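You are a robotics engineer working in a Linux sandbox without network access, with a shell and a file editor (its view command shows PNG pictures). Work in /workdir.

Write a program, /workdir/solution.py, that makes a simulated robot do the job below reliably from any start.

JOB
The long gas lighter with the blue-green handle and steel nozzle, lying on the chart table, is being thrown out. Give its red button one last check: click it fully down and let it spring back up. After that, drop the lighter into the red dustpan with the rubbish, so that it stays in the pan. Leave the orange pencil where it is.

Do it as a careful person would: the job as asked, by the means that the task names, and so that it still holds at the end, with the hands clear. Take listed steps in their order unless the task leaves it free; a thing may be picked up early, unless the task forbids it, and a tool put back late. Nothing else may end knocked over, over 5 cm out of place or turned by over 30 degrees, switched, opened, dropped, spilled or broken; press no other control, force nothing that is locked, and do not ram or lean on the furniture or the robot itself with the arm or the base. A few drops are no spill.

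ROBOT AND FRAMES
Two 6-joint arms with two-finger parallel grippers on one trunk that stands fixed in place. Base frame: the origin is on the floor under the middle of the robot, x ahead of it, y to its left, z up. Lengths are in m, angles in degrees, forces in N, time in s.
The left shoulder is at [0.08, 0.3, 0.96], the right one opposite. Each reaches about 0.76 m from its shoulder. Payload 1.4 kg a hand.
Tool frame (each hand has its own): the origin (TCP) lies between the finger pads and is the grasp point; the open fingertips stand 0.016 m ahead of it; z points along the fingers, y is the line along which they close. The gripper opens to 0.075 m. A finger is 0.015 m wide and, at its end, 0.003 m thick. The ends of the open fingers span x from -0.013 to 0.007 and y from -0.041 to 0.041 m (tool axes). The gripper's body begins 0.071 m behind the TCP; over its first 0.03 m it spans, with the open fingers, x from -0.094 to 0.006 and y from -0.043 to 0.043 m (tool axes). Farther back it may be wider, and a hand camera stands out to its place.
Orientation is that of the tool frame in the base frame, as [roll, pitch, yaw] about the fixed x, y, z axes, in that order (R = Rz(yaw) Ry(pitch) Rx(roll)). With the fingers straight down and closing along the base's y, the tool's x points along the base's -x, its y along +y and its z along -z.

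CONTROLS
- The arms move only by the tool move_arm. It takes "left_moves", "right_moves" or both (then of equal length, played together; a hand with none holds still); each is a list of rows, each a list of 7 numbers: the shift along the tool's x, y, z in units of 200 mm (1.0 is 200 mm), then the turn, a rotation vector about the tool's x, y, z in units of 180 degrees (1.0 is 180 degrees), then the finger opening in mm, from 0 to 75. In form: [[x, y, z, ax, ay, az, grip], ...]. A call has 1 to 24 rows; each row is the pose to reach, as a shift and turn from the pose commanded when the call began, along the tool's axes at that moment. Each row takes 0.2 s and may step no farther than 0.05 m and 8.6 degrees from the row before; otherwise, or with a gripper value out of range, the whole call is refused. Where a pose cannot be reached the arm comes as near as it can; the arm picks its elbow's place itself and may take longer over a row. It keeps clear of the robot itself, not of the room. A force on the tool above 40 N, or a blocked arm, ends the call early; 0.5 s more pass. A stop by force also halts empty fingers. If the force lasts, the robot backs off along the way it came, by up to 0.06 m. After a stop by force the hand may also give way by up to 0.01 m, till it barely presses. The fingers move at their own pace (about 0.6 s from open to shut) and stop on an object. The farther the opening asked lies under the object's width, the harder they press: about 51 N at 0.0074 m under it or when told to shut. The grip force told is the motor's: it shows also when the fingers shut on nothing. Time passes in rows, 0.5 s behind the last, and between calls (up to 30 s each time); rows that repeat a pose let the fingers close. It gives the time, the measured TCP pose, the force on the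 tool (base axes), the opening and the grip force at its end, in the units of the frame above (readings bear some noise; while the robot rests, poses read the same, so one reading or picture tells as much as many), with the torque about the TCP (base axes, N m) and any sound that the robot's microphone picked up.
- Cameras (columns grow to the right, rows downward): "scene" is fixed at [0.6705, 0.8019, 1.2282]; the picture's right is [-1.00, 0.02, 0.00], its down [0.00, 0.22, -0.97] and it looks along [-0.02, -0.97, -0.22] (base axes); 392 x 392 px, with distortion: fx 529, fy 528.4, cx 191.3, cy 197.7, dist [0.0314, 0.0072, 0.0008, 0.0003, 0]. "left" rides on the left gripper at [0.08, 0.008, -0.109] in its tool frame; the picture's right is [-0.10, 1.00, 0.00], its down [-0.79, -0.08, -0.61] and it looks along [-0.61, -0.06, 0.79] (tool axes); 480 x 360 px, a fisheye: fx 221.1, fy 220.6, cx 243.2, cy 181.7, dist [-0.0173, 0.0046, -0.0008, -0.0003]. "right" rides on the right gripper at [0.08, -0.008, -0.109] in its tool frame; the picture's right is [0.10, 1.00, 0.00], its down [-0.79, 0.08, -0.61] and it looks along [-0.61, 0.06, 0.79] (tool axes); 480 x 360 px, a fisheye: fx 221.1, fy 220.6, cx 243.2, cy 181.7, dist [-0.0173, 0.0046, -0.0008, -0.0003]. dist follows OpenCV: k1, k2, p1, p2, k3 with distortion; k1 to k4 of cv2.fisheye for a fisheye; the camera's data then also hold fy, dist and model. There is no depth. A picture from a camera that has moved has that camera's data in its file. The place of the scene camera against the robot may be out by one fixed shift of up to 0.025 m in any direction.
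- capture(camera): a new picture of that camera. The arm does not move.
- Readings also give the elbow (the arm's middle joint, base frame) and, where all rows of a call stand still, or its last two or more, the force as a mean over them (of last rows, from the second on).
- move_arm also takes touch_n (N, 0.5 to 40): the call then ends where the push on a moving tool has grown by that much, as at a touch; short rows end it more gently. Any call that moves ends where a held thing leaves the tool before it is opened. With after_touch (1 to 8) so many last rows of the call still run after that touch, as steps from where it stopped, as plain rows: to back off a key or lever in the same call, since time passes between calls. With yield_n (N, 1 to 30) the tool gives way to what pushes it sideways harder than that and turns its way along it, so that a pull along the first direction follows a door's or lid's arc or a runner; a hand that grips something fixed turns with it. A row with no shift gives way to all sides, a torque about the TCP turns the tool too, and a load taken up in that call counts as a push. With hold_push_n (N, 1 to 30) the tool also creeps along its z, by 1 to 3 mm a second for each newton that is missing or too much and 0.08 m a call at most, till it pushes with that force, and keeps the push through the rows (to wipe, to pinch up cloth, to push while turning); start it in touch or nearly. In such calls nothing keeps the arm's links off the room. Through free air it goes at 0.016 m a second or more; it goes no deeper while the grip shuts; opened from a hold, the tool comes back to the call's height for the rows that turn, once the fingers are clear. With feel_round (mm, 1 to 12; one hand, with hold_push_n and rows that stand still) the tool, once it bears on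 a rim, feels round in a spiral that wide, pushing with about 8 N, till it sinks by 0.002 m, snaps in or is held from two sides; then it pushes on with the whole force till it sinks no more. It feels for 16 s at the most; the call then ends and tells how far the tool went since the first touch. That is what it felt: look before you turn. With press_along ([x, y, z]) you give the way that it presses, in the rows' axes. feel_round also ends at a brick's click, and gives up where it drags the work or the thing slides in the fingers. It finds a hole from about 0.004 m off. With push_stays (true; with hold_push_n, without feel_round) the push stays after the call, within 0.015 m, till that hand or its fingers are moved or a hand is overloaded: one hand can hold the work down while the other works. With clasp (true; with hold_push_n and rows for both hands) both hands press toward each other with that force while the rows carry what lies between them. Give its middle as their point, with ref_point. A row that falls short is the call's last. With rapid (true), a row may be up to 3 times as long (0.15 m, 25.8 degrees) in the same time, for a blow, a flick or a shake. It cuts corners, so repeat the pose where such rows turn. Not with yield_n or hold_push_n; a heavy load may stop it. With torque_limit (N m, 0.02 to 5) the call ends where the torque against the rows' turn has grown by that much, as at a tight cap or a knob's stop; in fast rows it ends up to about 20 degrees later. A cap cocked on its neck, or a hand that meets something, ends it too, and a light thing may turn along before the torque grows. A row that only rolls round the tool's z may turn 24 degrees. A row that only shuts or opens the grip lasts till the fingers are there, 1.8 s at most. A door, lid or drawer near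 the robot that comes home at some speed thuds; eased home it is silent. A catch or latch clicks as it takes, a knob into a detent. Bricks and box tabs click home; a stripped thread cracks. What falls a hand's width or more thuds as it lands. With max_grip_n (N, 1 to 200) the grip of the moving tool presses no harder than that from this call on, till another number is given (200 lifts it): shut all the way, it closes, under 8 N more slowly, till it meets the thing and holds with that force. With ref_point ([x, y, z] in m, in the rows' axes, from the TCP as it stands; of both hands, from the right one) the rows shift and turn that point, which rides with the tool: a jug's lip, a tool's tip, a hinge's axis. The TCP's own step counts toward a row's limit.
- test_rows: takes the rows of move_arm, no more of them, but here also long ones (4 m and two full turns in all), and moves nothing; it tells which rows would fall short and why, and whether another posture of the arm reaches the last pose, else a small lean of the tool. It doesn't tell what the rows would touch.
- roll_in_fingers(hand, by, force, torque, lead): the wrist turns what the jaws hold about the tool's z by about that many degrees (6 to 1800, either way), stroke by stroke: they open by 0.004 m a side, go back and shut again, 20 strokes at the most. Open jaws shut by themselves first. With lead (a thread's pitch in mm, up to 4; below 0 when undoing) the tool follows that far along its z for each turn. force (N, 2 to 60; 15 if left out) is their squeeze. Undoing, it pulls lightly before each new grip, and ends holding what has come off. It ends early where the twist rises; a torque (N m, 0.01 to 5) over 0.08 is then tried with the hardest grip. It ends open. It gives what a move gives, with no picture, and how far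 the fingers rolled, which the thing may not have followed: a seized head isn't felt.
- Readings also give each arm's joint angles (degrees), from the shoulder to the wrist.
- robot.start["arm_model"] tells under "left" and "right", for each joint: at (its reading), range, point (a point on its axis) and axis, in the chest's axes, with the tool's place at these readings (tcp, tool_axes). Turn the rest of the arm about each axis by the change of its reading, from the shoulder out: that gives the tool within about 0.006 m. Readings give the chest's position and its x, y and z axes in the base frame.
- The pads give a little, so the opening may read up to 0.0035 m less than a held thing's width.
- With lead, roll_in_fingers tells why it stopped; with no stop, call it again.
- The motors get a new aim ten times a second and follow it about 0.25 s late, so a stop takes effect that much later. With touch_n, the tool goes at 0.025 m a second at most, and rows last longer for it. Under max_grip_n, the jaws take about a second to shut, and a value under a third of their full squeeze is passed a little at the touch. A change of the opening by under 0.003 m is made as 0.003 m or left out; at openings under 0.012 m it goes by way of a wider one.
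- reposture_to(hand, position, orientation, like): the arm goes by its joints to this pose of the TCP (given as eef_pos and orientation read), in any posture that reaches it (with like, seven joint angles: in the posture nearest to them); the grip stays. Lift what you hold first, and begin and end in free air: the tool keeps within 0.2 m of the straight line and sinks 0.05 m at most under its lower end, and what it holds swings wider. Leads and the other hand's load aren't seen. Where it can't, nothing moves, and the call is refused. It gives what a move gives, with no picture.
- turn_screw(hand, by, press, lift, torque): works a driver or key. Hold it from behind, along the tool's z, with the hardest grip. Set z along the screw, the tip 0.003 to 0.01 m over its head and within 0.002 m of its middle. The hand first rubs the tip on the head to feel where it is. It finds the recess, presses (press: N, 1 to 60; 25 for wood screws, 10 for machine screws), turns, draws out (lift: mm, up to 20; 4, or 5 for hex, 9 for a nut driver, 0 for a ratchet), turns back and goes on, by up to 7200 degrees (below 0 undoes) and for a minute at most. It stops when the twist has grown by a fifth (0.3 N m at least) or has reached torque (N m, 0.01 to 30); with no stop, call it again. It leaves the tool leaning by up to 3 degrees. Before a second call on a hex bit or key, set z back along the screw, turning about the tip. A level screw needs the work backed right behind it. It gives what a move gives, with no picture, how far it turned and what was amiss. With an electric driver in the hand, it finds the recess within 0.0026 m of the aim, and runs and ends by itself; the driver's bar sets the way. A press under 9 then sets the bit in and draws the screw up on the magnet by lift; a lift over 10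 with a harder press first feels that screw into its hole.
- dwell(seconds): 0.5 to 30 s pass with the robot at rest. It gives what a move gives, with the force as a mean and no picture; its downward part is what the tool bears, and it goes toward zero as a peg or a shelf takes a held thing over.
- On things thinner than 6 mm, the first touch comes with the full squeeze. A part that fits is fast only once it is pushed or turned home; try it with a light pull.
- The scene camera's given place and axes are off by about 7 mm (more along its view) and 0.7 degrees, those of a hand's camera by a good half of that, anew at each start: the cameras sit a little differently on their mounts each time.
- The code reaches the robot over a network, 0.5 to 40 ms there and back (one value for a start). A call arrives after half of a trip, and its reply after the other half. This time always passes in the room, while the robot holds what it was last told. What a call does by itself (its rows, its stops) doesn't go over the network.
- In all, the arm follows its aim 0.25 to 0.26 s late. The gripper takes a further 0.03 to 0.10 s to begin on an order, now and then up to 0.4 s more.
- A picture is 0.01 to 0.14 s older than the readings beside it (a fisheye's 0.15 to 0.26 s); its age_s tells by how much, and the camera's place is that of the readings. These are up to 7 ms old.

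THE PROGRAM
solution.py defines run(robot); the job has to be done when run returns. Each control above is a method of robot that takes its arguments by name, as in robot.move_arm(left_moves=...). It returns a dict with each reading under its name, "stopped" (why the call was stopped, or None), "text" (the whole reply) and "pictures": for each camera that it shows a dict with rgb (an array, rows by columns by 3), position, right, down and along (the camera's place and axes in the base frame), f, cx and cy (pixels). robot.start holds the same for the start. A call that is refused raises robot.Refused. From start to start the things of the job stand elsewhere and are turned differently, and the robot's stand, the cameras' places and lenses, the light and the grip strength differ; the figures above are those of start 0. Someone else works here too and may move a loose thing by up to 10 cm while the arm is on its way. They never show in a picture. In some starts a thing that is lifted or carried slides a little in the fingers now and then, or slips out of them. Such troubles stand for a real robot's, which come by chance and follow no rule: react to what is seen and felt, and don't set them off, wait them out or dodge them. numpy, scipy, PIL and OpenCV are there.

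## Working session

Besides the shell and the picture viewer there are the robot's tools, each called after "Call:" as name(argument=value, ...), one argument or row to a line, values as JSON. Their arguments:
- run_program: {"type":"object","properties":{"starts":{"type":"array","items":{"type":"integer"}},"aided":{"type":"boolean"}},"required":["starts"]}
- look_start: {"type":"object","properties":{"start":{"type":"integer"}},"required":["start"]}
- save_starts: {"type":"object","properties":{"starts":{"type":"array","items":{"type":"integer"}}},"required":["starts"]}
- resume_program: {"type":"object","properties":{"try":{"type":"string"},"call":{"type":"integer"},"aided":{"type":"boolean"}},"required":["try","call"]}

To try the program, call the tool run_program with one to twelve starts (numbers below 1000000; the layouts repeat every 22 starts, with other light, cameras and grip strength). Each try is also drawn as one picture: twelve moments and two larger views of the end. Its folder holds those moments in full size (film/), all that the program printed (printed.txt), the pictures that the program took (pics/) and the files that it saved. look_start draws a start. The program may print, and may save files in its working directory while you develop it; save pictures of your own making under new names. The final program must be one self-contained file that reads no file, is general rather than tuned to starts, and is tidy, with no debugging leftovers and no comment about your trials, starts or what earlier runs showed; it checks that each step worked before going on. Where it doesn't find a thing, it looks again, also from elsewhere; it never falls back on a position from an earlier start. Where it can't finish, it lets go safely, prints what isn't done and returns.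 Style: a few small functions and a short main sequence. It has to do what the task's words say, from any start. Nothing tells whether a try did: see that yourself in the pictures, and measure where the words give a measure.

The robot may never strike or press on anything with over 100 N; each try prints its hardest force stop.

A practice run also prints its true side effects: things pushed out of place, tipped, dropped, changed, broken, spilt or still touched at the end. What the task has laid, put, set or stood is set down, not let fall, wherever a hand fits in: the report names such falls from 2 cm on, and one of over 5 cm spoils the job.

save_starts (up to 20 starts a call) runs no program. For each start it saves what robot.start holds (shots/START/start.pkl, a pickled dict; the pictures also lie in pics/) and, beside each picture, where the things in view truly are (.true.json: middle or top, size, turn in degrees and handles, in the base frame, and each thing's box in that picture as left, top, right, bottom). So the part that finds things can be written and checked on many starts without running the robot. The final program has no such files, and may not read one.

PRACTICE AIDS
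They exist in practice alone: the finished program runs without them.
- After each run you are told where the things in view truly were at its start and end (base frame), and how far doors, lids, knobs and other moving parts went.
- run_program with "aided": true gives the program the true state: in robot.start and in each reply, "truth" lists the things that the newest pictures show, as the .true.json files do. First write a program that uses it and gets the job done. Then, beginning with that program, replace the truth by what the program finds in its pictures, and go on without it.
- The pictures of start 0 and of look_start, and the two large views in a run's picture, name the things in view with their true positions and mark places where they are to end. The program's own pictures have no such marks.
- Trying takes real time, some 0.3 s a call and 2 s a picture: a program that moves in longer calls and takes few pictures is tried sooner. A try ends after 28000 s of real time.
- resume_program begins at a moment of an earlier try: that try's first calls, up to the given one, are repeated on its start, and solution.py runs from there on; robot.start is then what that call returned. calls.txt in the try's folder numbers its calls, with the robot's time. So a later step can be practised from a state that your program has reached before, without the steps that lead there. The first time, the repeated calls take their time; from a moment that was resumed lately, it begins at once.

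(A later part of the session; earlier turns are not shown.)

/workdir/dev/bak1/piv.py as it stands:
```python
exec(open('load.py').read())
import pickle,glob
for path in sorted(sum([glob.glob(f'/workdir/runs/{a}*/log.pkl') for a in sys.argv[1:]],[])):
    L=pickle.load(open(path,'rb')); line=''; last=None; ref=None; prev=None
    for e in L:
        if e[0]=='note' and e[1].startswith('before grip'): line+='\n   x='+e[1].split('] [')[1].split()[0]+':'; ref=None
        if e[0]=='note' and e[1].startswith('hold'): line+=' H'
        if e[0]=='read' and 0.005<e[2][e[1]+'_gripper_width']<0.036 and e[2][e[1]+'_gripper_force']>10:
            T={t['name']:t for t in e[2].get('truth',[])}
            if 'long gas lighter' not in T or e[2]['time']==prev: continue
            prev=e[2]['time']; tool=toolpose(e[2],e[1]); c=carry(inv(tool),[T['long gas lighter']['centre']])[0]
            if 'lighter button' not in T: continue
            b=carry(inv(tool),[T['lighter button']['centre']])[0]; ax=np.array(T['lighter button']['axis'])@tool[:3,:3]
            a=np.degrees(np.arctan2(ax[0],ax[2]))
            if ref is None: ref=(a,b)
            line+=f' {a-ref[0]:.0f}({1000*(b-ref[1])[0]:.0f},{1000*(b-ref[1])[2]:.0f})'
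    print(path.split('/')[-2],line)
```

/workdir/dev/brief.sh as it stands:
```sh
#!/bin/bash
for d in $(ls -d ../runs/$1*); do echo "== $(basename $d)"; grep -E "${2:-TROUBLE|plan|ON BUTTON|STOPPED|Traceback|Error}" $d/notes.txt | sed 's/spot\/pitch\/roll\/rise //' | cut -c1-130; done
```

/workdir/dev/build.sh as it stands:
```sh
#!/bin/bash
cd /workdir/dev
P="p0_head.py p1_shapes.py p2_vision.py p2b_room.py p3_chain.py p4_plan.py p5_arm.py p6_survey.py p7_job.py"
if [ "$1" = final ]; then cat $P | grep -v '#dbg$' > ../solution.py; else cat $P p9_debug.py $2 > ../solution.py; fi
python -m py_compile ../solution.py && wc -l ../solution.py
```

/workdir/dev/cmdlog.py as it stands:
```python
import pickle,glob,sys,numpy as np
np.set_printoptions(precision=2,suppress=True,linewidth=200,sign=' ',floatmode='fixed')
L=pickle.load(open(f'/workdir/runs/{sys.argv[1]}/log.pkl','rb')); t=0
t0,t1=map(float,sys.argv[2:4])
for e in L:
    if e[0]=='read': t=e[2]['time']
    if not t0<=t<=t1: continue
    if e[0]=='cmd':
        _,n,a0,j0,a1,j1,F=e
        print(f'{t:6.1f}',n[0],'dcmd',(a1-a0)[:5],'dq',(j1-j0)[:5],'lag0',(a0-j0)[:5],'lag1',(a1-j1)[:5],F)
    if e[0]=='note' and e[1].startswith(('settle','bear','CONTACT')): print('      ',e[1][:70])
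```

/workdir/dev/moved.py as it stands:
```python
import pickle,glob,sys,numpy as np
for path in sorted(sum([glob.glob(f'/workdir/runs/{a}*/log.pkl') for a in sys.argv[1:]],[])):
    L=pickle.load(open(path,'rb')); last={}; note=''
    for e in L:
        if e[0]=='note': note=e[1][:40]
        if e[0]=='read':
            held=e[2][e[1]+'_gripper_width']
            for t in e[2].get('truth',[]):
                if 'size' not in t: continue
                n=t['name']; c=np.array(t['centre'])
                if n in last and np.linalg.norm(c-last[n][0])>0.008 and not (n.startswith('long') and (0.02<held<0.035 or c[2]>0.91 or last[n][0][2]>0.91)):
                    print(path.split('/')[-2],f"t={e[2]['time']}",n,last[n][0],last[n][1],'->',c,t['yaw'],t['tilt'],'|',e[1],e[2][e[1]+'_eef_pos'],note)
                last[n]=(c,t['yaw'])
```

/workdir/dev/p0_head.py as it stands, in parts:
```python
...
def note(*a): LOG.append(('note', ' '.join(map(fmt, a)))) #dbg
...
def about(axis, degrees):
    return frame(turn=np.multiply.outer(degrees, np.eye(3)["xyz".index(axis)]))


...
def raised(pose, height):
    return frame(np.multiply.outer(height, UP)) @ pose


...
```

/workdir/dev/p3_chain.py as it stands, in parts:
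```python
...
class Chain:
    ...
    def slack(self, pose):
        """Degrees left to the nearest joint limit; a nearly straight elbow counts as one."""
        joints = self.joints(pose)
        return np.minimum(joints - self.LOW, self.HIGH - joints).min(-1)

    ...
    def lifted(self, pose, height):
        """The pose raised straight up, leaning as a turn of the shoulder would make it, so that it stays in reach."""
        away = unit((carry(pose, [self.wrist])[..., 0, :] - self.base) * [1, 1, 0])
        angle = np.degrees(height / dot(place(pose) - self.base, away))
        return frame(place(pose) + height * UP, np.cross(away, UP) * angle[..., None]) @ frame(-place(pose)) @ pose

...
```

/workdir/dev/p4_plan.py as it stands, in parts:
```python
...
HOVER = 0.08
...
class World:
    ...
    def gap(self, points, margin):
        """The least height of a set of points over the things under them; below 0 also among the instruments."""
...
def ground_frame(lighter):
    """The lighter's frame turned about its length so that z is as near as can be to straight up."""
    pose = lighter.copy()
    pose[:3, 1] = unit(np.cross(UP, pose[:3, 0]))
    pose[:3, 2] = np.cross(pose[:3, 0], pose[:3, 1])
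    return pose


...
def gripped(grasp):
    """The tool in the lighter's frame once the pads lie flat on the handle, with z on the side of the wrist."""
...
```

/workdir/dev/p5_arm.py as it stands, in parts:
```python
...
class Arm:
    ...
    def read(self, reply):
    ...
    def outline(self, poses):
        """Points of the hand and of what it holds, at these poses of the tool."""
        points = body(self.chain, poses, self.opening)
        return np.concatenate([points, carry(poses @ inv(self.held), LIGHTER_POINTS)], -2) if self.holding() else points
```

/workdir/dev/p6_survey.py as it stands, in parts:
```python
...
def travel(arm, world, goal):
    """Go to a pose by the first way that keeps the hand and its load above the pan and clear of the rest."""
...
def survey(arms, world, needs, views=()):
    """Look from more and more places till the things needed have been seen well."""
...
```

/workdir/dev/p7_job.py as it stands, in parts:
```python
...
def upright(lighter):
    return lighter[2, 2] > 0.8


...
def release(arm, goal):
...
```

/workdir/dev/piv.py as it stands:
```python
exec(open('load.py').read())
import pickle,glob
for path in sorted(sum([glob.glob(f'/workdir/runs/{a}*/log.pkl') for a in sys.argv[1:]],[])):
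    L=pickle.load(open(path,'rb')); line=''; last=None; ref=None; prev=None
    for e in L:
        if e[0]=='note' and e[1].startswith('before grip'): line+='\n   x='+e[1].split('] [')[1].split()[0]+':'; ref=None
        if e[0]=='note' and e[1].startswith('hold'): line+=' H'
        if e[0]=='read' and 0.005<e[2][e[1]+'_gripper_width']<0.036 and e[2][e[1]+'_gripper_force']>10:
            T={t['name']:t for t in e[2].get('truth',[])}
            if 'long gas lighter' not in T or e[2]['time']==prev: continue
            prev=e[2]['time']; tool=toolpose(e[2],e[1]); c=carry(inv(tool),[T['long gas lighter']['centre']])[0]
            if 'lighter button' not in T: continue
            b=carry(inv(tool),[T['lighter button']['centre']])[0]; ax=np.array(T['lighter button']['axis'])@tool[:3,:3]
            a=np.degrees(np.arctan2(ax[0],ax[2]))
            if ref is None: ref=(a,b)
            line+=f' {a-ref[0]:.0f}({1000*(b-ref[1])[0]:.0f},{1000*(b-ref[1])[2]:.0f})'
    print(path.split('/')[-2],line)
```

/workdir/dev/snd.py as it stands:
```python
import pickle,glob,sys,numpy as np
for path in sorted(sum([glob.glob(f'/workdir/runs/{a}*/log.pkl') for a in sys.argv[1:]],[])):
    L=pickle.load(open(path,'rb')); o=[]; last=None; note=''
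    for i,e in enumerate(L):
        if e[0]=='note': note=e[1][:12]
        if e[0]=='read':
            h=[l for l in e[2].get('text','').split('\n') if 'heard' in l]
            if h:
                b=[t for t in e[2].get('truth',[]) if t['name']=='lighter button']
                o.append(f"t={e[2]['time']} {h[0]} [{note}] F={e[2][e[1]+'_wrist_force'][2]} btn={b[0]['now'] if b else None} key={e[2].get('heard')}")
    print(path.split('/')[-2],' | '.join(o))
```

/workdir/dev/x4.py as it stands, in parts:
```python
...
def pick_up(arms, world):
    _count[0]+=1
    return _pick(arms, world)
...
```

```bash
cd /workdir/dev; ./brief.sh 014 "TROUBLE|plan|STOPPED|Traceback|Error|REANCHOR|in pan|hold|held|before"; python piv.py 014; python moved.py 014
```

```text
== 014_start12
in pan [-363.9 -250.9 -123.9] [-172.3 -174.9 -177.8]
CARRY plan right False 9.40 8.41 (0.80 0.00 10.00 7.00) tilts 18.00 20.51 x 102.16 roll 0.00
before grip [102.3  -0.8   8.2] [102.2   0.    5.6] [-4.  -3.8  1. ]
held 0.50 0.02 0.05 [-0.3  0.1  0.6] [-0.  -0.2  0. ]
hold 8.70 [102.3  -0.    8.3] [ 29.    0.  177.6]
CARRY plan right False 0.91 0 (0.80 0.00 10.00 5.00) tilts 18.55 20.99 x 102.27 roll -0.00
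held 0.67 0.03 0.11 [ -4.4   3.1 -11. ] [-0.4 -0.4  0.9]
hold 8.70 [102.3  -0.    8.3] [ 29.    0.  177.6]
in pan [-35.6  40.  125. ] [ 84.   -0.  -94.4]
in pan [-29.8  42.5 123.6] [100.7  13.7 -83.9]
== 014_start3
in pan [-335.4 -295.2 -250.1] [-301.1 -195.5  -76.8]
TROUBLE no hand can bring the lighter to the pan
in pan [-337.2 -295.3 -248.3] [-298.3 -193.3  -75.4]
TROUBLE no hand can bring the lighter to the pan
in pan [-337.8 -295.5 -248. ] [-298.1 -193.3  -75.6]
CARRY plan right False 6.02 2.76 (0.80 -10.00 40.00 15.00) tilts 22.66 48.41 x 2.84 roll 14.00
TROUBLE the lighter has moved
in pan [-359.6 -316.4 -267.8] [-216.8 -112.4    5. ]
CARRY plan right False 14.17 11.30 (0.80 -10.00 10.00 12.00) tilts 40.95 46.96 x 0.89 roll 21.00
TROUBLE something is in the hand's way
in pan [-362.2 -317.9 -268.1] [-214.5 -110.6    6.2]
CARRY plan right False 14.92 12.06 (0.80 -10.00 10.00 12.00) tilts 40.95 46.96 x 0.89 roll 21.00
before grip [ 0.6 -5.  14.6] [ 0.9 -4.6 13.4] [-4.3 -0.9  0.5]
held 0.91 0.67 1.00 [-0.3 -0.1 -3.5] [-2.4  0.4 -0.6]
hold 27.00 [ 0.8  0.  18.9] [  0.  -36.4   0. ]
CARRY plan right False 1.89 0 (0.80 0.00 20.00 4.00) tilts 36.41 40.87 x 0.76 roll -0.00
held 0.88 0.66 1.00 [-0.8 -0.2  0.7] [-0.4  0.2  0. ]
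hold 27.00 [ 1.5  0.  18.2] [  0.  -36.6   0. ]
in pan [-35.6  40.  125. ] [-84.   -0.   94.4]
in pan [-38.5  37.6 123.2] [-74.9   8.6 102.4]
014_start12 
   x=102.2: 0(0,0) 0(0,1) 0(-0,1) H 0(-0,2) 8(-3,11) 8(-2,10) 8(-2,11) H 8(-5,10) 5(-4,7) 4(-5,6) 2(-6,4)
014_start3 
   x=0.9: 0(0,0) 0(1,1) 0(0,1) H 0(1,0) 1(6,-1) 1(6,-2) 1(5,-1) H 1(6,-3) 1(7,-2) 1(6,-3)
014_start3 t=84.9 long gas lighter [ 0.611 -0.253  0.892] -66.0 -> [ 0.681 -0.296  0.892] -68.0 0 | right [0.5852, -0.1915, 0.9414] find teal (1.00 1.00 1.00 1.53 (1.36 1.3
```

View /workdir/runs/014_start3/film.png

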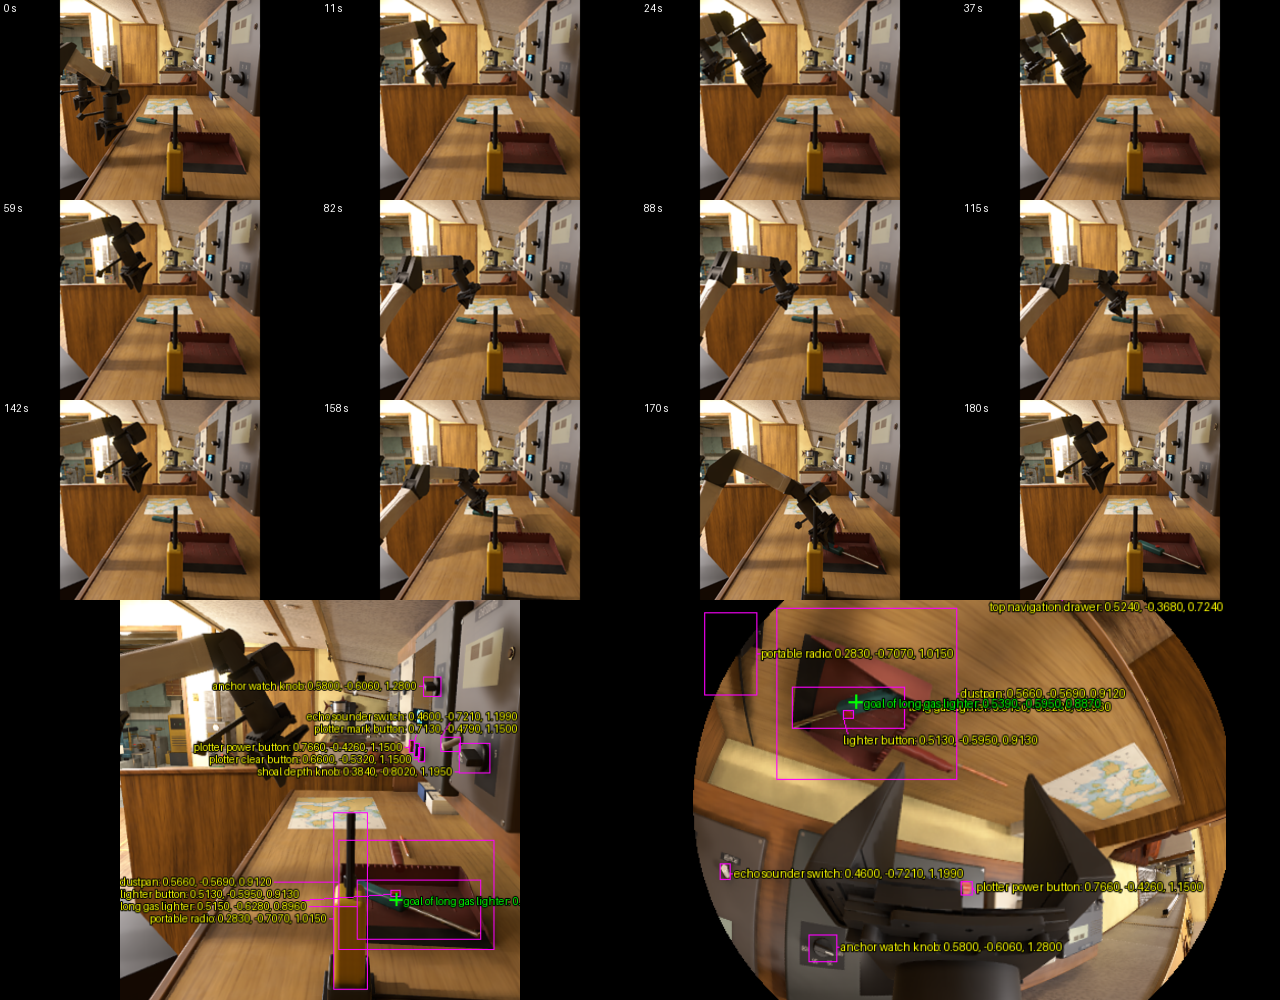

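```bash
cd /workdir/dev; python cmdlog.py 014_start3 108 165 | cut -c1-200 | sed 's/lag0 \[[^]]*\] //'
```

```text
 111.7 r dcmd [ 21.17  48.68 -32.58 -20.20 -31.02] dq [ 20.90  47.90 -32.03 -20.53 -30.30] lag1 [ 0.07  0.53 -0.66  0.38 -0.34] [ 11.70   1.30   3.10]
 114.2 r dcmd [ 0.69 -4.51 15.10 -9.74 -1.23] dq [ 0.67 -2.85 13.16 -8.54 -1.30] lag1 [ 0.10 -1.09  0.64 -0.62 -0.34] [ 11.30   2.60   1.30]
       settle 0 [-0.7  0.9 -2.4] slack 24 [11.3  2.6  1.3]
 116.5 r dcmd [-0.64  3.18  0.66 -0.32  1.91] dq [-0.33  0.21  1.24 -1.47  0.76] lag1 [-0.24  1.77  0.18  0.26  0.87] [-9.00 -1.80  0.50]
       settle 0 [ 3.  -0.5 10.9] slack 24 [-9.  -1.8  0.5]
 117.3 r dcmd [ 0.00  0.72 -0.81  0.95  0.42] dq [ 0.04  0.47 -0.83  0.49 -0.05] lag1 [-0.28  2.01  0.21  0.71  1.34] [-7.20 -1.20  2.80]
       settle 1 [ 3.9 -0.  10.6] slack 24 [-7.2 -1.2  2.8]
 118.0 r dcmd [-0.07  0.38  0.66  0.36  0.45] dq [-0.11  0.30 -0.61  0.60  0.31] lag1 [-0.25  2.09  1.48  0.47  1.49] [-6.60 -0.70  3.20]
       settle 2 [ 3.8 -0.3 10. ] slack 24 [-6.6 -0.7  3.2]
 119.8 r dcmd [ 0.00 -7.29 -2.08  0.22 -0.95] dq [-0.16 -4.39  0.06  0.37  0.64] lag1 [-0.08 -0.80 -0.66  0.32 -0.10] [ 13.40   3.80   1.90]
 120.5 r dcmd [ 0.00 -0.86 -0.26  0.14  0.00] dq [-0.02 -0.64 -0.54  0.48  0.02] lag1 [-0.07 -1.02 -0.38 -0.01 -0.12] [ 7.00  1.70 -0.10]
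 123.0 r dcmd [-22.79 -40.31  19.30  28.58  30.42] dq [-22.56 -40.87  18.72  28.23  29.90] lag1 [-0.29 -0.45  0.20  0.34  0.41] [-0.70  0.70 -0.30]
 144.5 r dcmd [ 22.71  50.35 -35.76 -18.37 -31.29] dq [ 22.45  49.00 -34.76 -18.49 -30.55] lag1 [ 0.13  1.12 -1.32  0.56 -0.56] [-13.30  -3.40  -4.30]
 147.1 r dcmd [  0.79  -4.99  16.30 -10.99  -1.00] dq [  0.76  -2.91  14.65 -10.13  -1.11] lag1 [ 0.15 -1.04  0.53 -0.45 -0.44] [ 10.50   2.70   2.00]
       settle 0 [-0.2  0.8 -2.2] slack 22 [10.5  2.7  2. ]
 149.4 r dcmd [-0.71  3.15  0.53  0.09  2.10] dq [-0.31  0.97  1.32 -0.75  1.45] lag1 [-0.24  1.10 -0.21  0.32  0.18] [-6.40 -0.30  1.10]
       settle 0 [0.7 1.1 1.4] slack 22 [-6.4 -0.3  1.1]
 151.4 r dcmd [-0.26  0.76 -2.18  2.30 -0.65] dq [-0.22  0.91 -1.67  2.22 -0.19] lag1 [-0.27  0.86 -0.86  0.46 -0.30] [-8.60 -1.60 -1.50]
       settle 0 [-1.   0.8 -1.8] slack 21 [-8.6 -1.6 -1.5]
 153.4 r dcmd [-0.07  2.20 -2.00  1.39  0.00] dq [-0.09  1.62 -1.37  0.84 -0.02] lag1 [-0.25  1.40 -1.40  0.96 -0.28] [-4.30 -0.90  0.50]
       settle 0 [-0.5  0.1  1.2] slack 19 [-4.3 -0.9  0.5]
 156.6 r dcmd [ 0.00 -6.07  0.45 -0.55  0.00] dq [-0.06 -4.00  1.54 -0.09  0.16] lag1 [-0.17 -1.08 -0.55 -0.24 -0.01] [ 14.30   4.80   0.60]
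 159.3 r dcmd [ 0.00 -5.03 -1.96  1.64  0.00] dq [-0.07 -4.62 -2.77  2.21  0.22] lag1 [-0.14 -1.29  0.01 -0.67 -0.22] [-1.70  0.00 -3.20]
 162.1 r dcmd [-37.70 -25.70  41.25 -22.33   9.38] dq [-37.68 -25.78  40.75 -21.67   8.81] lag1 [-0.16 -1.21  0.51 -1.33  0.35] [ 4.90 -2.10 -0.90]
 163.0 r dcmd [ 0.00  3.67  0.87 -1.06  0.00] dq [-0.04  1.84  1.42 -1.27  0.39] lag1 [-0.11  0.62 -0.03 -1.12 -0.04] [ 0.70 -0.30  1.90]
```

```bash
cd /workdir/dev; cat > x5.py <<'EOF'
_click=click
_done=[]
def click(arms, world):
    if not _done:
        _done.append(1)
        arm=pick_up(arms, world)
        L=ground_frame(world.lighter)
        goals=[raised(L@about('x',r),0.012)@gripped(arm.held) for r in (62,-62)]
        goal=max(goals,key=lambda g:arm.chain.slack(g))
        goal=raised(goal,max(0,0.004-world.gap(arm.outline(goal),0.003)))
        note('TIP',arm.chain.slack(goal))
        travel(arm,world,arm.chain.lifted(goal,HOVER)); release(arm,goal)
        survey(arms,world,("lighter","pan","overview"))
        note('UPRIGHT',upright(world.lighter))
    _click(arms, world)
_line=line_up_release
def line_up_release(arm, arms, world):
    _line(arm, arms, world)
    raise ROBOT.Refused('test')
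EOF
./build.sh debug x5.py
```

```text
1274 ../solution.py
```

Call:
run_program(
  starts=[0,12],
  aided=true,
)

```text
start 0: the program ran to its end; ended at 81 s after 71 calls; force stops 0; side effects: none; picture: runs/015_start0/film.png
truly, at the start (base frame, m): lighter button middle [0.492, 0.131, 0.909], slid to -0.0 (shut 0.0, open 0.003); long gas lighter middle [0.497, 0.099, 0.892], turned -83.0 degrees; dustpan middle [0.743, 0.034, 0.912], turned 171.0 degrees; pilot book door latch middle [0.455, -0.158, 0.84], turned to 0.0 degrees (shut 0.0, open 90.0); chart pencil middle [0.7, 0.319, 0.884], turned -90.0 degrees; portable radio middle [0.7, -0.3, 1.015], turned -90.0 degrees; top navigation drawer middle [0.631, 0.11, 0.724], slid to 0.0 (shut 0.0, open 0.336); pilot book door middle [0.471, -0.239, 0.476], turned to 0.0 degrees (shut 0.0, open 105.0); harbour chart middle [0.65, 0.64, 0.88], its own corners [[0.489, 0.842, 0.88], [0.511, 0.422, 0.88], [0.811, 0.438, 0.881], [0.789, 0.858, 0.88]], 100% lying open; top chart drawer middle [0.628, 0.63, 0.743], slid to 0.0 (shut 0.0, open 0.336)
truly, at the end (base frame, m): lighter button middle [0.697, 0.042, 0.913], slid to -0.0 (shut 0.0, open 0.003); long gas lighter middle [0.672, 0.02, 0.896], turned -139.0 degrees; dustpan middle [0.743, 0.034, 0.912], turned 171.0 degrees; plotter clear button middle [0.843, 0.09, 1.15], slid to -0.0 (shut 0.0, open 0.003); plotter mark button middle [0.843, 0.165, 1.15], slid to -0.0 (shut 0.0, open 0.003); top navigation drawer middle [0.631, 0.11, 0.724], slid to 0.0 (shut 0.0, open 0.336); chart pencil middle [0.7, 0.319, 0.884], turned -90.0 degrees; plotter power button middle [0.843, 0.24, 1.15], slid to -0.0 (shut 0.0,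 open 0.003); anchor watch knob middle [0.839, -0.018, 1.28], turned to 0.0 degrees (shut 0.0, open 150.0); pilot book door latch middle [0.455, -0.158, 0.84], turned to 0.0 degrees (shut 0.0, open 90.0); echo sounder switch middle [0.835, -0.185, 1.199], turned to -24.0 degrees (shut -24.0, open 24.0); portable radio middle [0.7, -0.3, 1.015], turned -90.0 degrees; third navigation drawer middle [0.631, 0.11, 0.543], slid to 0.0 (shut 0.0, open 0.336)
truly, parts that move: lighter button slides from 0 (shut) to 3 (open) mm: -0 at the start, -0 to 3 on the way, -0 at the end; pilot book door latch turns from 0 (shut) to 90 (open) degrees: 0 at the start, 0 to 0 on the way, 0 at the end; top navigation drawer slides from 0 (shut) to 336 (open) mm: 0 at the start, 0 to 0 on the way, 0 at the end; pilot book door turns from 0 (shut) to 105 (open) degrees: 0 at the start, 0 to 0 on the way, 0 at the end; top chart drawer slides from 0 (shut) to 336 (open) mm: 0 at the start, 0 to 0 on the way, 0 at the end; plotter mark button slides from 0 (shut) to 3 (open) mm: -0 at the start, -0 to -0 on the way, -0 at the end; plotter clear button slides from 0 (shut) to 3 (open) mm: -0 at the start, -0 to -0 on the way, -0 at the end; plotter power button slides from 0 (shut) to 3 (open) mm: -0 at the start, -0 to -0 on the way, -0 at the end
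Not done: drop the lighter into the dustpan. Reason: test.
cpu 8

start 12: the program ran to its end; ended at 99 s after 72 calls; force stops 0; side effects: none; picture: runs/015_start12/film.png
truly, at the start (base frame, m): lighter button middle [0.387, 0.075, 0.909], slid to -0.0 (shut 0.0, open 0.003); long gas lighter middle [0.387, 0.042, 0.892], turned -90.0 degrees; dustpan middle [0.56, -0.165, 0.912], turned -90.0 degrees; pilot book door latch middle [0.355, -0.258, 0.84], turned to 0.0 degrees (shut 0.0, open 90.0); chart pencil middle [0.567, 0.18, 0.884], turned -90.0 degrees; portable radio middle [0.6, -0.4, 1.015], turned -90.0 degrees; harbour chart middle [0.55, 0.54, 0.88], its own corners [[0.389, 0.742, 0.88], [0.411, 0.322, 0.88], [0.711, 0.338, 0.881], [0.689, 0.758, 0.88]], 100% lying open; top chart drawer middle [0.528, 0.53, 0.743], slid to 0.0 (shut 0.0, open 0.336); top navigation drawer middle [0.531, 0.01, 0.724], slid to 0.0 (shut 0.0, open 0.336); pilot book door middle [0.371, -0.339, 0.476], turned to 0.0 degrees (shut 0.0, open 105.0); fourth chart drawer middle [0.528, 0.53, 0.597], slid to -0.0 (shut 0.0, open 0.336)
truly, at the end (base frame, m): lighter button middle [0.595, -0.216, 0.913], slid to -0.0 (shut 0.0, open 0.003); long gas lighter middle [0.574, -0.241, 0.896], turned -131.0 degrees; dustpan middle [0.56, -0.165, 0.912], turned -90.0 degrees; portable radio middle [0.6, -0.4, 1.015], turned -90.0 degrees; echo sounder switch middle [0.735, -0.285, 1.199], turned to -24.0 degrees (shut -24.0, open 24.0); plotter clear button middle [0.743, -0.01, 1.15], slid to -0.0 (shut 0.0, open 0.003); pilot book door latch middle [0.355, -0.258, 0.84], turned to 0.0 degrees (shut 0.0, open 90.0); shoal depth knob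 middle [0.739, -0.395, 1.195], turned to 0.0 degrees (shut 0.0, open 150.0); anchor watch knob middle [0.739, -0.118, 1.28], turned to 0.0 degrees (shut 0.0, open 150.0); top navigation drawer middle [0.531, 0.01, 0.724], slid to 0.0 (shut 0.0, open 0.336); plotter mark button middle [0.743, 0.065, 1.15], slid to -0.0 (shut 0.0, open 0.003); harbour chart middle [0.55, 0.54, 0.88], its own corners [[0.389, 0.742, 0.88], [0.411, 0.322, 0.88], [0.711, 0.338, 0.881], [0.689, 0.758, 0.88]], 100% lying open; chart pencil middle [0.567, 0.18, 0.884], turned -90.0 degrees; plotter power button middle [0.743, 0.14, 1.15], slid to -0.0 (shut 0.0, open 0.003)
truly, parts that move: lighter button slides from 0 (shut) to 3 (open) mm: -0 at the start, -0 to 3 on the way, -0 at the end; pilot book door latch turns from 0 (shut) to 90 (open) degrees: 0 at the start, 0 to 0 on the way, 0 at the end; top chart drawer slides from 0 (shut) to 336 (open) mm: 0 at the start, 0 to 0 on the way, 0 at the end; top navigation drawer slides from 0 (shut) to 336 (open) mm: 0 at the start, 0 to 0 on the way, 0 at the end; pilot book door turns from 0 (shut) to 105 (open) degrees: 0 at the start, 0 to 0 on the way, 0 at the end; fourth chart drawer slides from 0 (shut) to 336 (open) mm: -0 at the start, -0 to -0 on the way, -0 at the end; plotter power button slides from 0 (shut) to 3 (open) mm: -0 at the start, -0 to -0 on the way, -0 at the end; plotter mark button slides from 0 (shut) to 3 (open) mm: -0 at the start, -0 to -0 on the way, -0 at the end
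Not done: drop the lighter into the dustpan. Reason: test.
cpu 10
```

```bash
cd /workdir/dev; ./brief.sh 015 "TROUBLE|plan|STOPPED|Traceback|Error|REANCHOR|TIP|UPRIGHT|bear"; python snd.py 015 | cut -c1-400
```

```text
== 015_start0
CARRY plan left False 3.65 0.54 (0.80 -10.00 50.00 15.00) tilts 11.38 49.28 x 6.10 roll 7.00
TROUBLE the lighter has moved
PRESS plan left 0.09 tilt 6.00 yaw -0.00
bear 18 [ 0.9 -1.1 19. ] [495.5 189.5 918.1] True
bear 24.00 [-3.   2.  24.4] [494.1 190.  915.1] False
CARRY plan left False 3.55 0.44 (0.80 -10.00 50.00 15.00) tilts 11.38 49.28 x 6.10 roll 7.00
CARRY plan left False 3.28 0 (0.80 -10.00 50.00 16.00) tilts 9.83 49.20 x 6.97 roll -0.00
== 015_start12
CARRY plan right False 2.37 0.93 (0.80 0.00 10.00 3.00) tilts 27.00 28.66 x 8.18 roll 0.00
TROUBLE the lighter has moved
PRESS plan left 0.36 tilt 12.00 yaw -0.00
bear 18 [-3.3  2.5 18.9] [476.6  47.6 919.8] True
bear 24.00 [-4.6  3.3 23.4] [475.   48.7 915. ] False
bear 26.00 [-3.9  2.1 25. ] [474.5  49.2 911.6] False
CARRY plan right False 2.46 1.65 (0.80 0.00 0.00 0.00) tilts 36.00 36.00 x 9.11 roll 0.00
CARRY plan right False 0.81 0 (0.80 0.00 0.00 0.00) tilts 38.56 38.56 x 10.56 roll -0.00
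015_start0 t=43.4 heard: click [CONTACT [2. ] F=19.0 btn=0.003 key=click
015_start12 t=52.8 heard: click [CONTACT [-0.] F=18.9 btn=0.003 key=click
```

```bash
cd /workdir/dev; python - <<'EOF'
s=open('x5.py').read()
s=s.replace("        _done.append(1)\n","").replace("        note('UPRIGHT'","        _done.append(1)\n        note('UPRIGHT'")
s=s[:s.index('_line=')]
open('x5.py','w').write(s)
EOF
./build.sh debug x5.py
```

```text
1270 ../solution.py
```

Call:
run_program(
  starts=[1,19],
  aided=true,
)

```text
start 1: the program ran to its end; ended at 136 s after 130 calls; force stops 0; side effects: none; picture: runs/016_start1/film.png
truly, at the start (base frame, m): lighter button middle [0.436, 0.175, 0.909], slid to -0.0 (shut 0.0, open 0.003); long gas lighter middle [0.436, 0.142, 0.892], turned -90.0 degrees; dustpan middle [0.691, -0.036, 0.912], turned 162.0 degrees; pilot book door latch middle [0.405, -0.158, 0.84], turned to 0.0 degrees (shut 0.0, open 90.0); chart pencil middle [0.616, 0.28, 0.884], turned -90.0 degrees; portable radio middle [0.65, -0.3, 1.015], turned -90.0 degrees; top navigation drawer middle [0.581, 0.11, 0.724], slid to 0.0 (shut 0.0, open 0.336); pilot book door middle [0.421, -0.239, 0.476], turned to 0.0 degrees (shut 0.0, open 105.0); harbour chart middle [0.6, 0.64, 0.88], its own corners [[0.439, 0.842, 0.88], [0.461, 0.422, 0.88], [0.761, 0.438, 0.881], [0.739, 0.858, 0.88]], 100% lying open
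truly, at the end (base frame, m): lighter button middle [0.664, -0.006, 0.913], slid to -0.0 (shut 0.0, open 0.003); long gas lighter middle [0.636, -0.023, 0.896], turned -147.0 degrees; dustpan middle [0.691, -0.036, 0.912], turned 162.0 degrees; chart pencil middle [0.616, 0.28, 0.884], turned -90.0 degrees; pilot book door latch middle [0.405, -0.158, 0.84], turned to 0.0 degrees (shut 0.0, open 90.0); portable radio middle [0.65, -0.3, 1.015], turned -90.0 degrees; plotter mark button middle [0.793, 0.165, 1.15], slid to -0.0 (shut 0.0, open 0.003); plotter power button middle [0.793, 0.24, 1.15], slid to -0.0 (shut 0.0, open 0.003); plotter clear button middle [0.793, 0.09, 1.15], slid to -0.0 (shut 0.0, open 0.003); top navigation drawer middle [0.581, 0.11, 0.724], slid to 0.0 (shut 0.0, open 0.336)
truly, parts that move: lighter button slides from 0 (shut) to 3 (open) mm: -0 at the start, -0 to 3 on the way, -0 at the end; pilot book door latch turns from 0 (shut) to 90 (open) degrees: 0 at the start, 0 to 0 on the way, 0 at the end; top navigation drawer slides from 0 (shut) to 336 (open) mm: 0 at the start, 0 to 0 on the way, 0 at the end; pilot book door turns from 0 (shut) to 105 (open) degrees: 0 at the start, 0 to 0 on the way, 0 at the end; plotter power button slides from 0 (shut) to 3 (open) mm: -0 at the start, -0 to -0 on the way, -0 at the end; plotter mark button slides from 0 (shut) to 3 (open) mm: -0 at the start, -0 to -0 on the way, -0 at the end; plotter clear button slides from 0 (shut) to 3 (open) mm: -0 at the start, -0 to -0 on the way, -0 at the end; third navigation drawer slides from 0 (shut) to 336 (open) mm: 0 at the start, 0 to 0 on the way, 0 at the end
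cpu 11

start 19: the program ran to its end; ended at 126 s after 107 calls; force stops 0; side effects: none; picture: runs/016_start19/film.png
truly, at the start (base frame, m): lighter button middle [0.42, 0.047, 0.909], slid to -0.0 (shut 0.0, open 0.003); long gas lighter middle [0.42, 0.014, 0.892], turned -90.0 degrees; dustpan middle [0.557, -0.127, 0.912], turned -90.0 degrees; pilot book door latch middle [0.355, -0.208, 0.84], turned to 0.0 degrees (shut 0.0, open 90.0); portable radio middle [0.6, -0.35, 1.015], turned -90.0 degrees; chart pencil middle [0.6, 0.152, 0.884], turned -90.0 degrees; top navigation drawer middle [0.531, 0.06, 0.724], slid to 0.0 (shut 0.0, open 0.336); harbour chart middle [0.55, 0.59, 0.88], its own corners [[0.389, 0.792, 0.88], [0.411, 0.372, 0.88], [0.711, 0.388, 0.881], [0.689, 0.808, 0.88]], 100% lying open; top chart drawer middle [0.528, 0.58, 0.743], slid to 0.0 (shut 0.0, open 0.336); pilot book door middle [0.371, -0.289, 0.476], turned to 0.0 degrees (shut 0.0, open 105.0)
truly, at the end (base frame, m): lighter button middle [0.583, -0.181, 0.913], slid to -0.0 (shut 0.0, open 0.003); long gas lighter middle [0.558, -0.201, 0.896], turned -141.0 degrees; dustpan middle [0.557, -0.127, 0.912], turned -90.0 degrees; pilot book door latch middle [0.355, -0.208, 0.84], turned to 0.0 degrees (shut 0.0, open 90.0); portable radio middle [0.6, -0.35, 1.015], turned -90.0 degrees; harbour chart middle [0.55, 0.59, 0.88], its own corners [[0.389, 0.792, 0.88], [0.411, 0.372, 0.88], [0.711, 0.388, 0.881], [0.689, 0.808, 0.88]], 100% lying open; echo sounder switch middle [0.735, -0.235, 1.199], turned to -24.0 degrees (shut -24.0, open 24.0); plotter clear button middle [0.743, 0.04, 1.15], slid to -0.0 (shut 0.0, open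 0.003); chart pencil middle [0.6, 0.152, 0.884], turned -90.0 degrees; shoal depth knob middle [0.739, -0.345, 1.195], turned to 0.0 degrees (shut 0.0, open 150.0)
truly, parts that move: lighter button slides from 0 (shut) to 3 (open) mm: -0 at the start, -0 to 3 on the way, -0 at the end; pilot book door latch turns from 0 (shut) to 90 (open) degrees: 0 at the start, 0 to 0 on the way, 0 at the end; top navigation drawer slides from 0 (shut) to 336 (open) mm: 0 at the start, 0 to 0 on the way, 0 at the end; top chart drawer slides from 0 (shut) to 336 (open) mm: 0 at the start, 0 to 0 on the way, 0 at the end; pilot book door turns from 0 (shut) to 105 (open) degrees: 0 at the start, 0 to 0 on the way, 0 at the end; plotter mark button slides from 0 (shut) to 3 (open) mm: -0 at the start, -0 to -0 on the way, -0 at the end; plotter clear button slides from 0 (shut) to 3 (open) mm: -0 at the start, -0 to -0 on the way, -0 at the end; plotter power button slides from 0 (shut) to 3 (open) mm: -0 at the start, -0 to -0 on the way, -0 at the end
cpu 10
```

```bash
cd /workdir/dev; ./brief.sh 016 "TROUBLE|plan|STOPPED|Traceback|Error|REANCHOR|TIP|UPRIGHT|bear"; python snd.py 016 | cut -c1-400
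```

```text
== 016_start1
CARRY plan left False 4.68 0.10 (0.80 -10.00 50.00 15.00) tilts 9.00 49.28 x 6.10 roll 0.00
TIP 26.70
STOPPED stopped in row 1 (left hand): the held thing left the tool; the commanded pose is now the measured one
TROUBLE the left arm was stopped (stopped in row 1 (left hand): the held thing left the tool; the commanded pose is now the measur
CARRY plan left False 4.22 0.44 (0.80 -10.00 50.00 15.00) tilts 11.38 49.28 x 6.10 roll 7.00
TIP 30.85
UPRIGHT True
PRESS plan left 0.18 tilt 8.48 yaw -0.63
bear 18 [ 2.6 -1.5 22.6] [476.4 173.1 926.2] True
bear 24.00 [ 0.5 -0.9 25.3] [474.7 173.9 923.2] False
bear 27.30 [-0.2  0.  27.9] [473.8 173.5 918.5] False
CARRY plan left False 4.13 0.47 (0.80 -10.00 50.00 15.00) tilts 11.38 49.28 x 6.10 roll 7.00
CARRY plan left False 3.87 0 (0.80 -10.00 50.00 16.00) tilts 8.61 49.32 x 5.06 roll -0.00
== 016_start19
CARRY plan right False 2.31 0.93 (0.80 0.00 10.00 3.00) tilts 27.00 28.66 x 8.18 roll 0.00
TIP 50.39
UPRIGHT True
PRESS plan left 0.09 tilt 6.00 yaw -0.00
bear 18 [-1.7  0.7 21.5] [422.1  35.2 923.1] True
bear 24.00 [-4.2  1.1 25.8] [420.5  36.1 917.7] False
bear 26.00 [-0.4 -0.8 29.5] [420.4  36.1 916.4] False
CARRY plan right False 2.31 0.93 (0.80 0.00 10.00 3.00) tilts 27.00 28.66 x 8.18 roll 0.00
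CARRY plan right False 1.39 0 (0.80 0.00 10.00 2.00) tilts 23.48 25.41 x 9.74 roll -0.00
016_start1 t=90.8 heard: click [CONTACT [0.4] F=22.6 btn=0.003 key=click
016_start19 t=71.3 heard: click [CONTACT [-0.] F=21.5 btn=0.003 key=click
```

```bash
cd /workdir/dev; sed -i 's/for r in (62,-62)/for r in (86,-86)/; s/if not _done:/while upright(world.lighter) and len(_done)<3:/' x5.py; ./build.sh debug x5.py
```

```text
1270 ../solution.py
```

Call:
run_program(
  starts=[19],
  aided=true,
)

```text
start 19: the program ran to its end; ended at 422 s after 353 calls; force stops 0; side effects: none; picture: runs/017_start19/film.png
truly, at the start (base frame, m): lighter button middle [0.42, 0.047, 0.909], slid to -0.0 (shut 0.0, open 0.003); long gas lighter middle [0.42, 0.014, 0.892], turned -90.0 degrees; dustpan middle [0.557, -0.127, 0.912], turned -90.0 degrees; pilot book door latch middle [0.355, -0.208, 0.84], turned to 0.0 degrees (shut 0.0, open 90.0); portable radio middle [0.6, -0.35, 1.015], turned -90.0 degrees; chart pencil middle [0.6, 0.152, 0.884], turned -90.0 degrees; top navigation drawer middle [0.531, 0.06, 0.724], slid to 0.0 (shut 0.0, open 0.336); harbour chart middle [0.55, 0.59, 0.88], its own corners [[0.389, 0.792, 0.88], [0.411, 0.372, 0.88], [0.711, 0.388, 0.881], [0.689, 0.808, 0.88]], 100% lying open; top chart drawer middle [0.528, 0.58, 0.743], slid to 0.0 (shut 0.0, open 0.336); pilot book door middle [0.371, -0.289, 0.476], turned to 0.0 degrees (shut 0.0, open 105.0)
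truly, at the end (base frame, m): lighter button middle [0.527, -0.192, 0.898], slid to -0.0 (shut 0.0, open 0.003); long gas lighter middle [0.562, -0.2, 0.898], turned -41.0 degrees; dustpan middle [0.557, -0.127, 0.912], turned -90.0 degrees; pilot book door latch middle [0.355, -0.208, 0.84], turned to 0.0 degrees (shut 0.0, open 90.0); portable radio middle [0.6, -0.35, 1.015], turned -90.0 degrees; echo sounder switch middle [0.735, -0.235, 1.199], turned to -24.0 degrees (shut -24.0, open 24.0); harbour chart middle [0.55, 0.59, 0.88], its own corners [[0.389, 0.792, 0.88], [0.411, 0.372, 0.88], [0.711, 0.388, 0.881], [0.689, 0.808, 0.88]], 100% lying open; anchor watch knob middle [0.739, -0.068, 1.28], turned to 0.0 degrees (shut 0.0, open 150.0); plotter clear button middle [0.743, 0.04, 1.15], slid to -0.0 (shut 0.0, open 0.003); shoal depth knob middle [0.739, -0.345, 1.195], turned to 0.0 degrees (shut 0.0, open 150.0); chart pencil middle [0.603, 0.152, 0.884], turned -88.0 degrees
truly, parts that move: lighter button slides from 0 (shut) to 3 (open) mm: -0 at the start, -0 to 3 on the way, -0 at the end; pilot book door latch turns from 0 (shut) to 90 (open) degrees: 0 at the start, 0 to 0 on the way, 0 at the end; top navigation drawer slides from 0 (shut) to 336 (open) mm: 0 at the start, 0 to 0 on the way, 0 at the end; top chart drawer slides from 0 (shut) to 336 (open) mm: 0 at the start, 0 to 0 on the way, 0 at the end; pilot book door turns from 0 (shut) to 105 (open) degrees: 0 at the start, 0 to 0 on the way, 0 at the end; plotter mark button slides from 0 (shut) to 3 (open) mm: -0 at the start, -0 to -0 on the way, -0 at the end; plotter clear button slides from 0 (shut) to 3 (open) mm: -0 at the start, -0 to -0 on the way, -0 at the end; plotter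 power button slides from 0 (shut) to 3 (open) mm: -0 at the start, -0 to -0 on the way, -0 at the end
cpu 52
```

```bash
cd /workdir/dev; ./brief.sh 017 "TROUBLE|plan|STOPPED|Traceback|Error|REANCHOR|TIP|UPRIGHT|bear|before|^hold"; python snd.py 017 | cut -c1-600; python moved.py 017
```

```text
== 017_start19
CARRY plan right False 2.31 0.93 (0.80 0.00 10.00 3.00) tilts 27.00 28.66 x 8.18 roll 0.00
before grip [ 7.9  0.9 10.8] [ 8.2 -0.   9.4] [-6.1 -4.6 -2. ]
STOPPED stopped in row 4 (right hand): the held thing left the tool; the commanded pose is now the measured one
TROUBLE the right arm was stopped (stopped in row 4 (right hand): the held thing left the tool; the commanded pose is now the meas
CARRY plan right False 2.31 0.93 (0.80 0.00 10.00 3.00) tilts 27.00 28.66 x 8.18 roll 0.00
before grip [ 9.6 -0.1  7.5] [8.2 0.  9.4] [-4.2 -3.1 -2.3]
hold 27.30 [10.3 -0.  10.1] [ 41.3   0.  175.2]
TIP 21.16
UPRIGHT True
CARRY plan right False 2.46 1.65 (0.80 0.00 0.00 0.00) tilts 36.00 36.00 x 9.11 roll 0.00
before grip [ 8.2 -0.7  7.2] [ 9.1 -0.   9.1] [-7.2 -6.8 -1.8]
hold 27.60 [11.3 -0.   4.5] [ 46.6   0.  173.9]
TIP 17.35
UPRIGHT True
CARRY plan right False 2.31 0.93 (0.80 0.00 10.00 3.00) tilts 27.00 28.66 x 8.18 roll 0.00
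CARRY plan right False 2.21 0.93 (0.80 0.00 0.00 0.00) tilts 27.00 27.00 x 8.18 roll 0.00
before grip [ 8.7 -9.   1.8] [ 8.2 -9.4  0. ] [6.5 6.3 5.7]
hold 23.40 [ 9.2 -0.   9.5] [ 39.4   0.  175.6]
TIP 17.30
UPRIGHT True
PRESS plan left 1.86 tilt 12.00 yaw -0.00
PRESS plan left 1.95 tilt 13.40 yaw 1.25
bear 18 [-4.5  2.1 19.4] [519.1  23.9 921.4] False
bear 25.00 [-1.1  1.2 20.6] [516.   19.4 892. ] False
bear 32.00 [ 3.8 -3.1 28.4] [514.9  19.9 885.1] False
bear 36.60 [-3.   3.1 31.1] [514.   19.7 883.9] False
bear 38.60 [ 4.6 -2.8 34.7] [513.9  19.6 883.6] False
TROUBLE the button did not click
PRESS plan left 2.91 tilt 96.23 yaw 26.83
PRESS plan left 1.25 tilt 90.00 yaw 171.00
CARRY plan right False 4.81 4.00 (0.80 0.00 0.00 0.00) tilts 38.28 36.00 x 9.11 roll 14.00
before grip [ 9.6 11.  -4.7] [ 9.1 12.3 -3.1] [-7.5 -6.9 -1.1]
TROUBLE the lighter is not in the fingers
CARRY plan left False 9.80 1.65 (2.10 10.00 50.00 38.00) tilts 36.00 65.79 x 9.11 roll 0.00
CARRY plan left False 5.53 0.93 (0.80 -30.00 10.00 29.00) tilts 27.00 57.80 x 1.82 roll 0.00
CARRY plan right False 5.81 5.00 (0.80 0.00 0.00 0.00) tilts 38.28 36.00 x 9.11 roll 14.00
before grip [ 9.9  3.4 11.6] [ 9.1  3.1 12.3] [-5.7 -6.7 -1.7]
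hold 35.70 [ 9.9 -0.  12.1] [ 56.9   0.  170.8]
CARRY plan right False 0.81 0 (0.80 0.00 0.00 0.00) tilts 36.86 36.86 x 9.89 roll -0.00
STOPPED stopped in row 2 (right hand): the held thing left the tool; the commanded pose is now the measured one
TROUBLE the right arm was stopped (stopped in row 2 (right hand): the held thing left the tool; the commanded pose is now the meas
CARRY plan left False 9.75 1.65 (2.10 10.00 50.00 38.00) tilts 36.00 65.79 x 9.11 roll 0.00
before grip [8.4 6.3 1.5] [9.1 9.1 0. ] [ 3.6 -2.5 -1.3]
hold 23.40 [ 8.2 -0.   6.6] [ 55.2   0.  171.3]
CARRY plan left True 6.56 0 (6.60 0.00 0.00 0.00) tilts 35.74 35.74 x 8.15 roll -0.00
hold 23.10 [ 8.4 -0.   8.2] [ 52.    0.  172.3]
CARRY plan right False 1.61 0.75 (0.80 0.00 10.00 2.00) tilts 19.27 20.51 x 2.84 roll -7.00
CARRY plan right False 2.32 0.93 (0.80 0.00 10.00 3.00) tilts 27.00 28.66 x 8.18 roll 0.00
CARRY plan right False 2.32 0.93 (0.80 0.00 10.00 3.00) tilts 27.00 28.66 x 8.18 roll 0.00
CARRY plan right False 1.61 0.75 (0.80 0.00 10.00 2.00) tilts 19.27 20.51 x 2.84 roll -7.00
before grip [ 4.1 10.3 -2.4] [ 2.8 11.2 -1.9] [-9.  -8.7 -3.3]
hold 23.40 [ 2.9  0.  10.8] [  0.  -16.5   0. ]
CARRY plan right False 0.87 0 (0.80 0.00 10.00 2.00) tilts 16.49 19.22 x 2.88 roll -0.00
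hold 23.10 [ 3.9  0.  14.2] [  0.  -18.3   0. ]
017_start19 t=113.6 heard: click [travel right] F=2.0 btn=-0.0 key=click | t=181.6 heard: click [tip 0.02 [33] F=2.3 btn=0.0027 key=click | t=227.8 heard: click [settle 2 [2.] F=1.2 btn=0.003 key=click | t=304.7 heard: click, thud [travel right] F=-5.1 btn=-0.0 key=click, thud
017_start19 t=32.2 long gas lighter [0.42  0.014 0.892] -89.0 -> [0.407 0.02  0.892] -100.0 0 | right [0.4204, 0.0771, 0.9456] before grip [ 7.9  0.9 10.8] [ 8.2 -0.  
017_start19 t=186.6 long gas lighter [0.5   0.006 0.895] -133.0 -> [0.435 0.111 0.894] 171.0 90 | left [0.516, 0.0194, 0.892] bear 18 [-4.5  2.1 19.4] [519.1  23.9 92
017_start19 t=255.7 long gas lighter [0.435 0.103 0.897] 170.0 -> [0.44  0.118 0.901] 175.0 128 | right [0.4975, 0.0912, 0.941] before grip [ 9.6 11.  -4.7] [ 9.1 12.3 
017_start19 t=256.7 long gas lighter [0.44  0.118 0.901] 175.0 -> [0.44  0.133 0.898] 174.0 132 | right [0.4976, 0.0918, 0.9421] before grip [ 9.6 11.  -4.7] [ 9.1 12.3 
```

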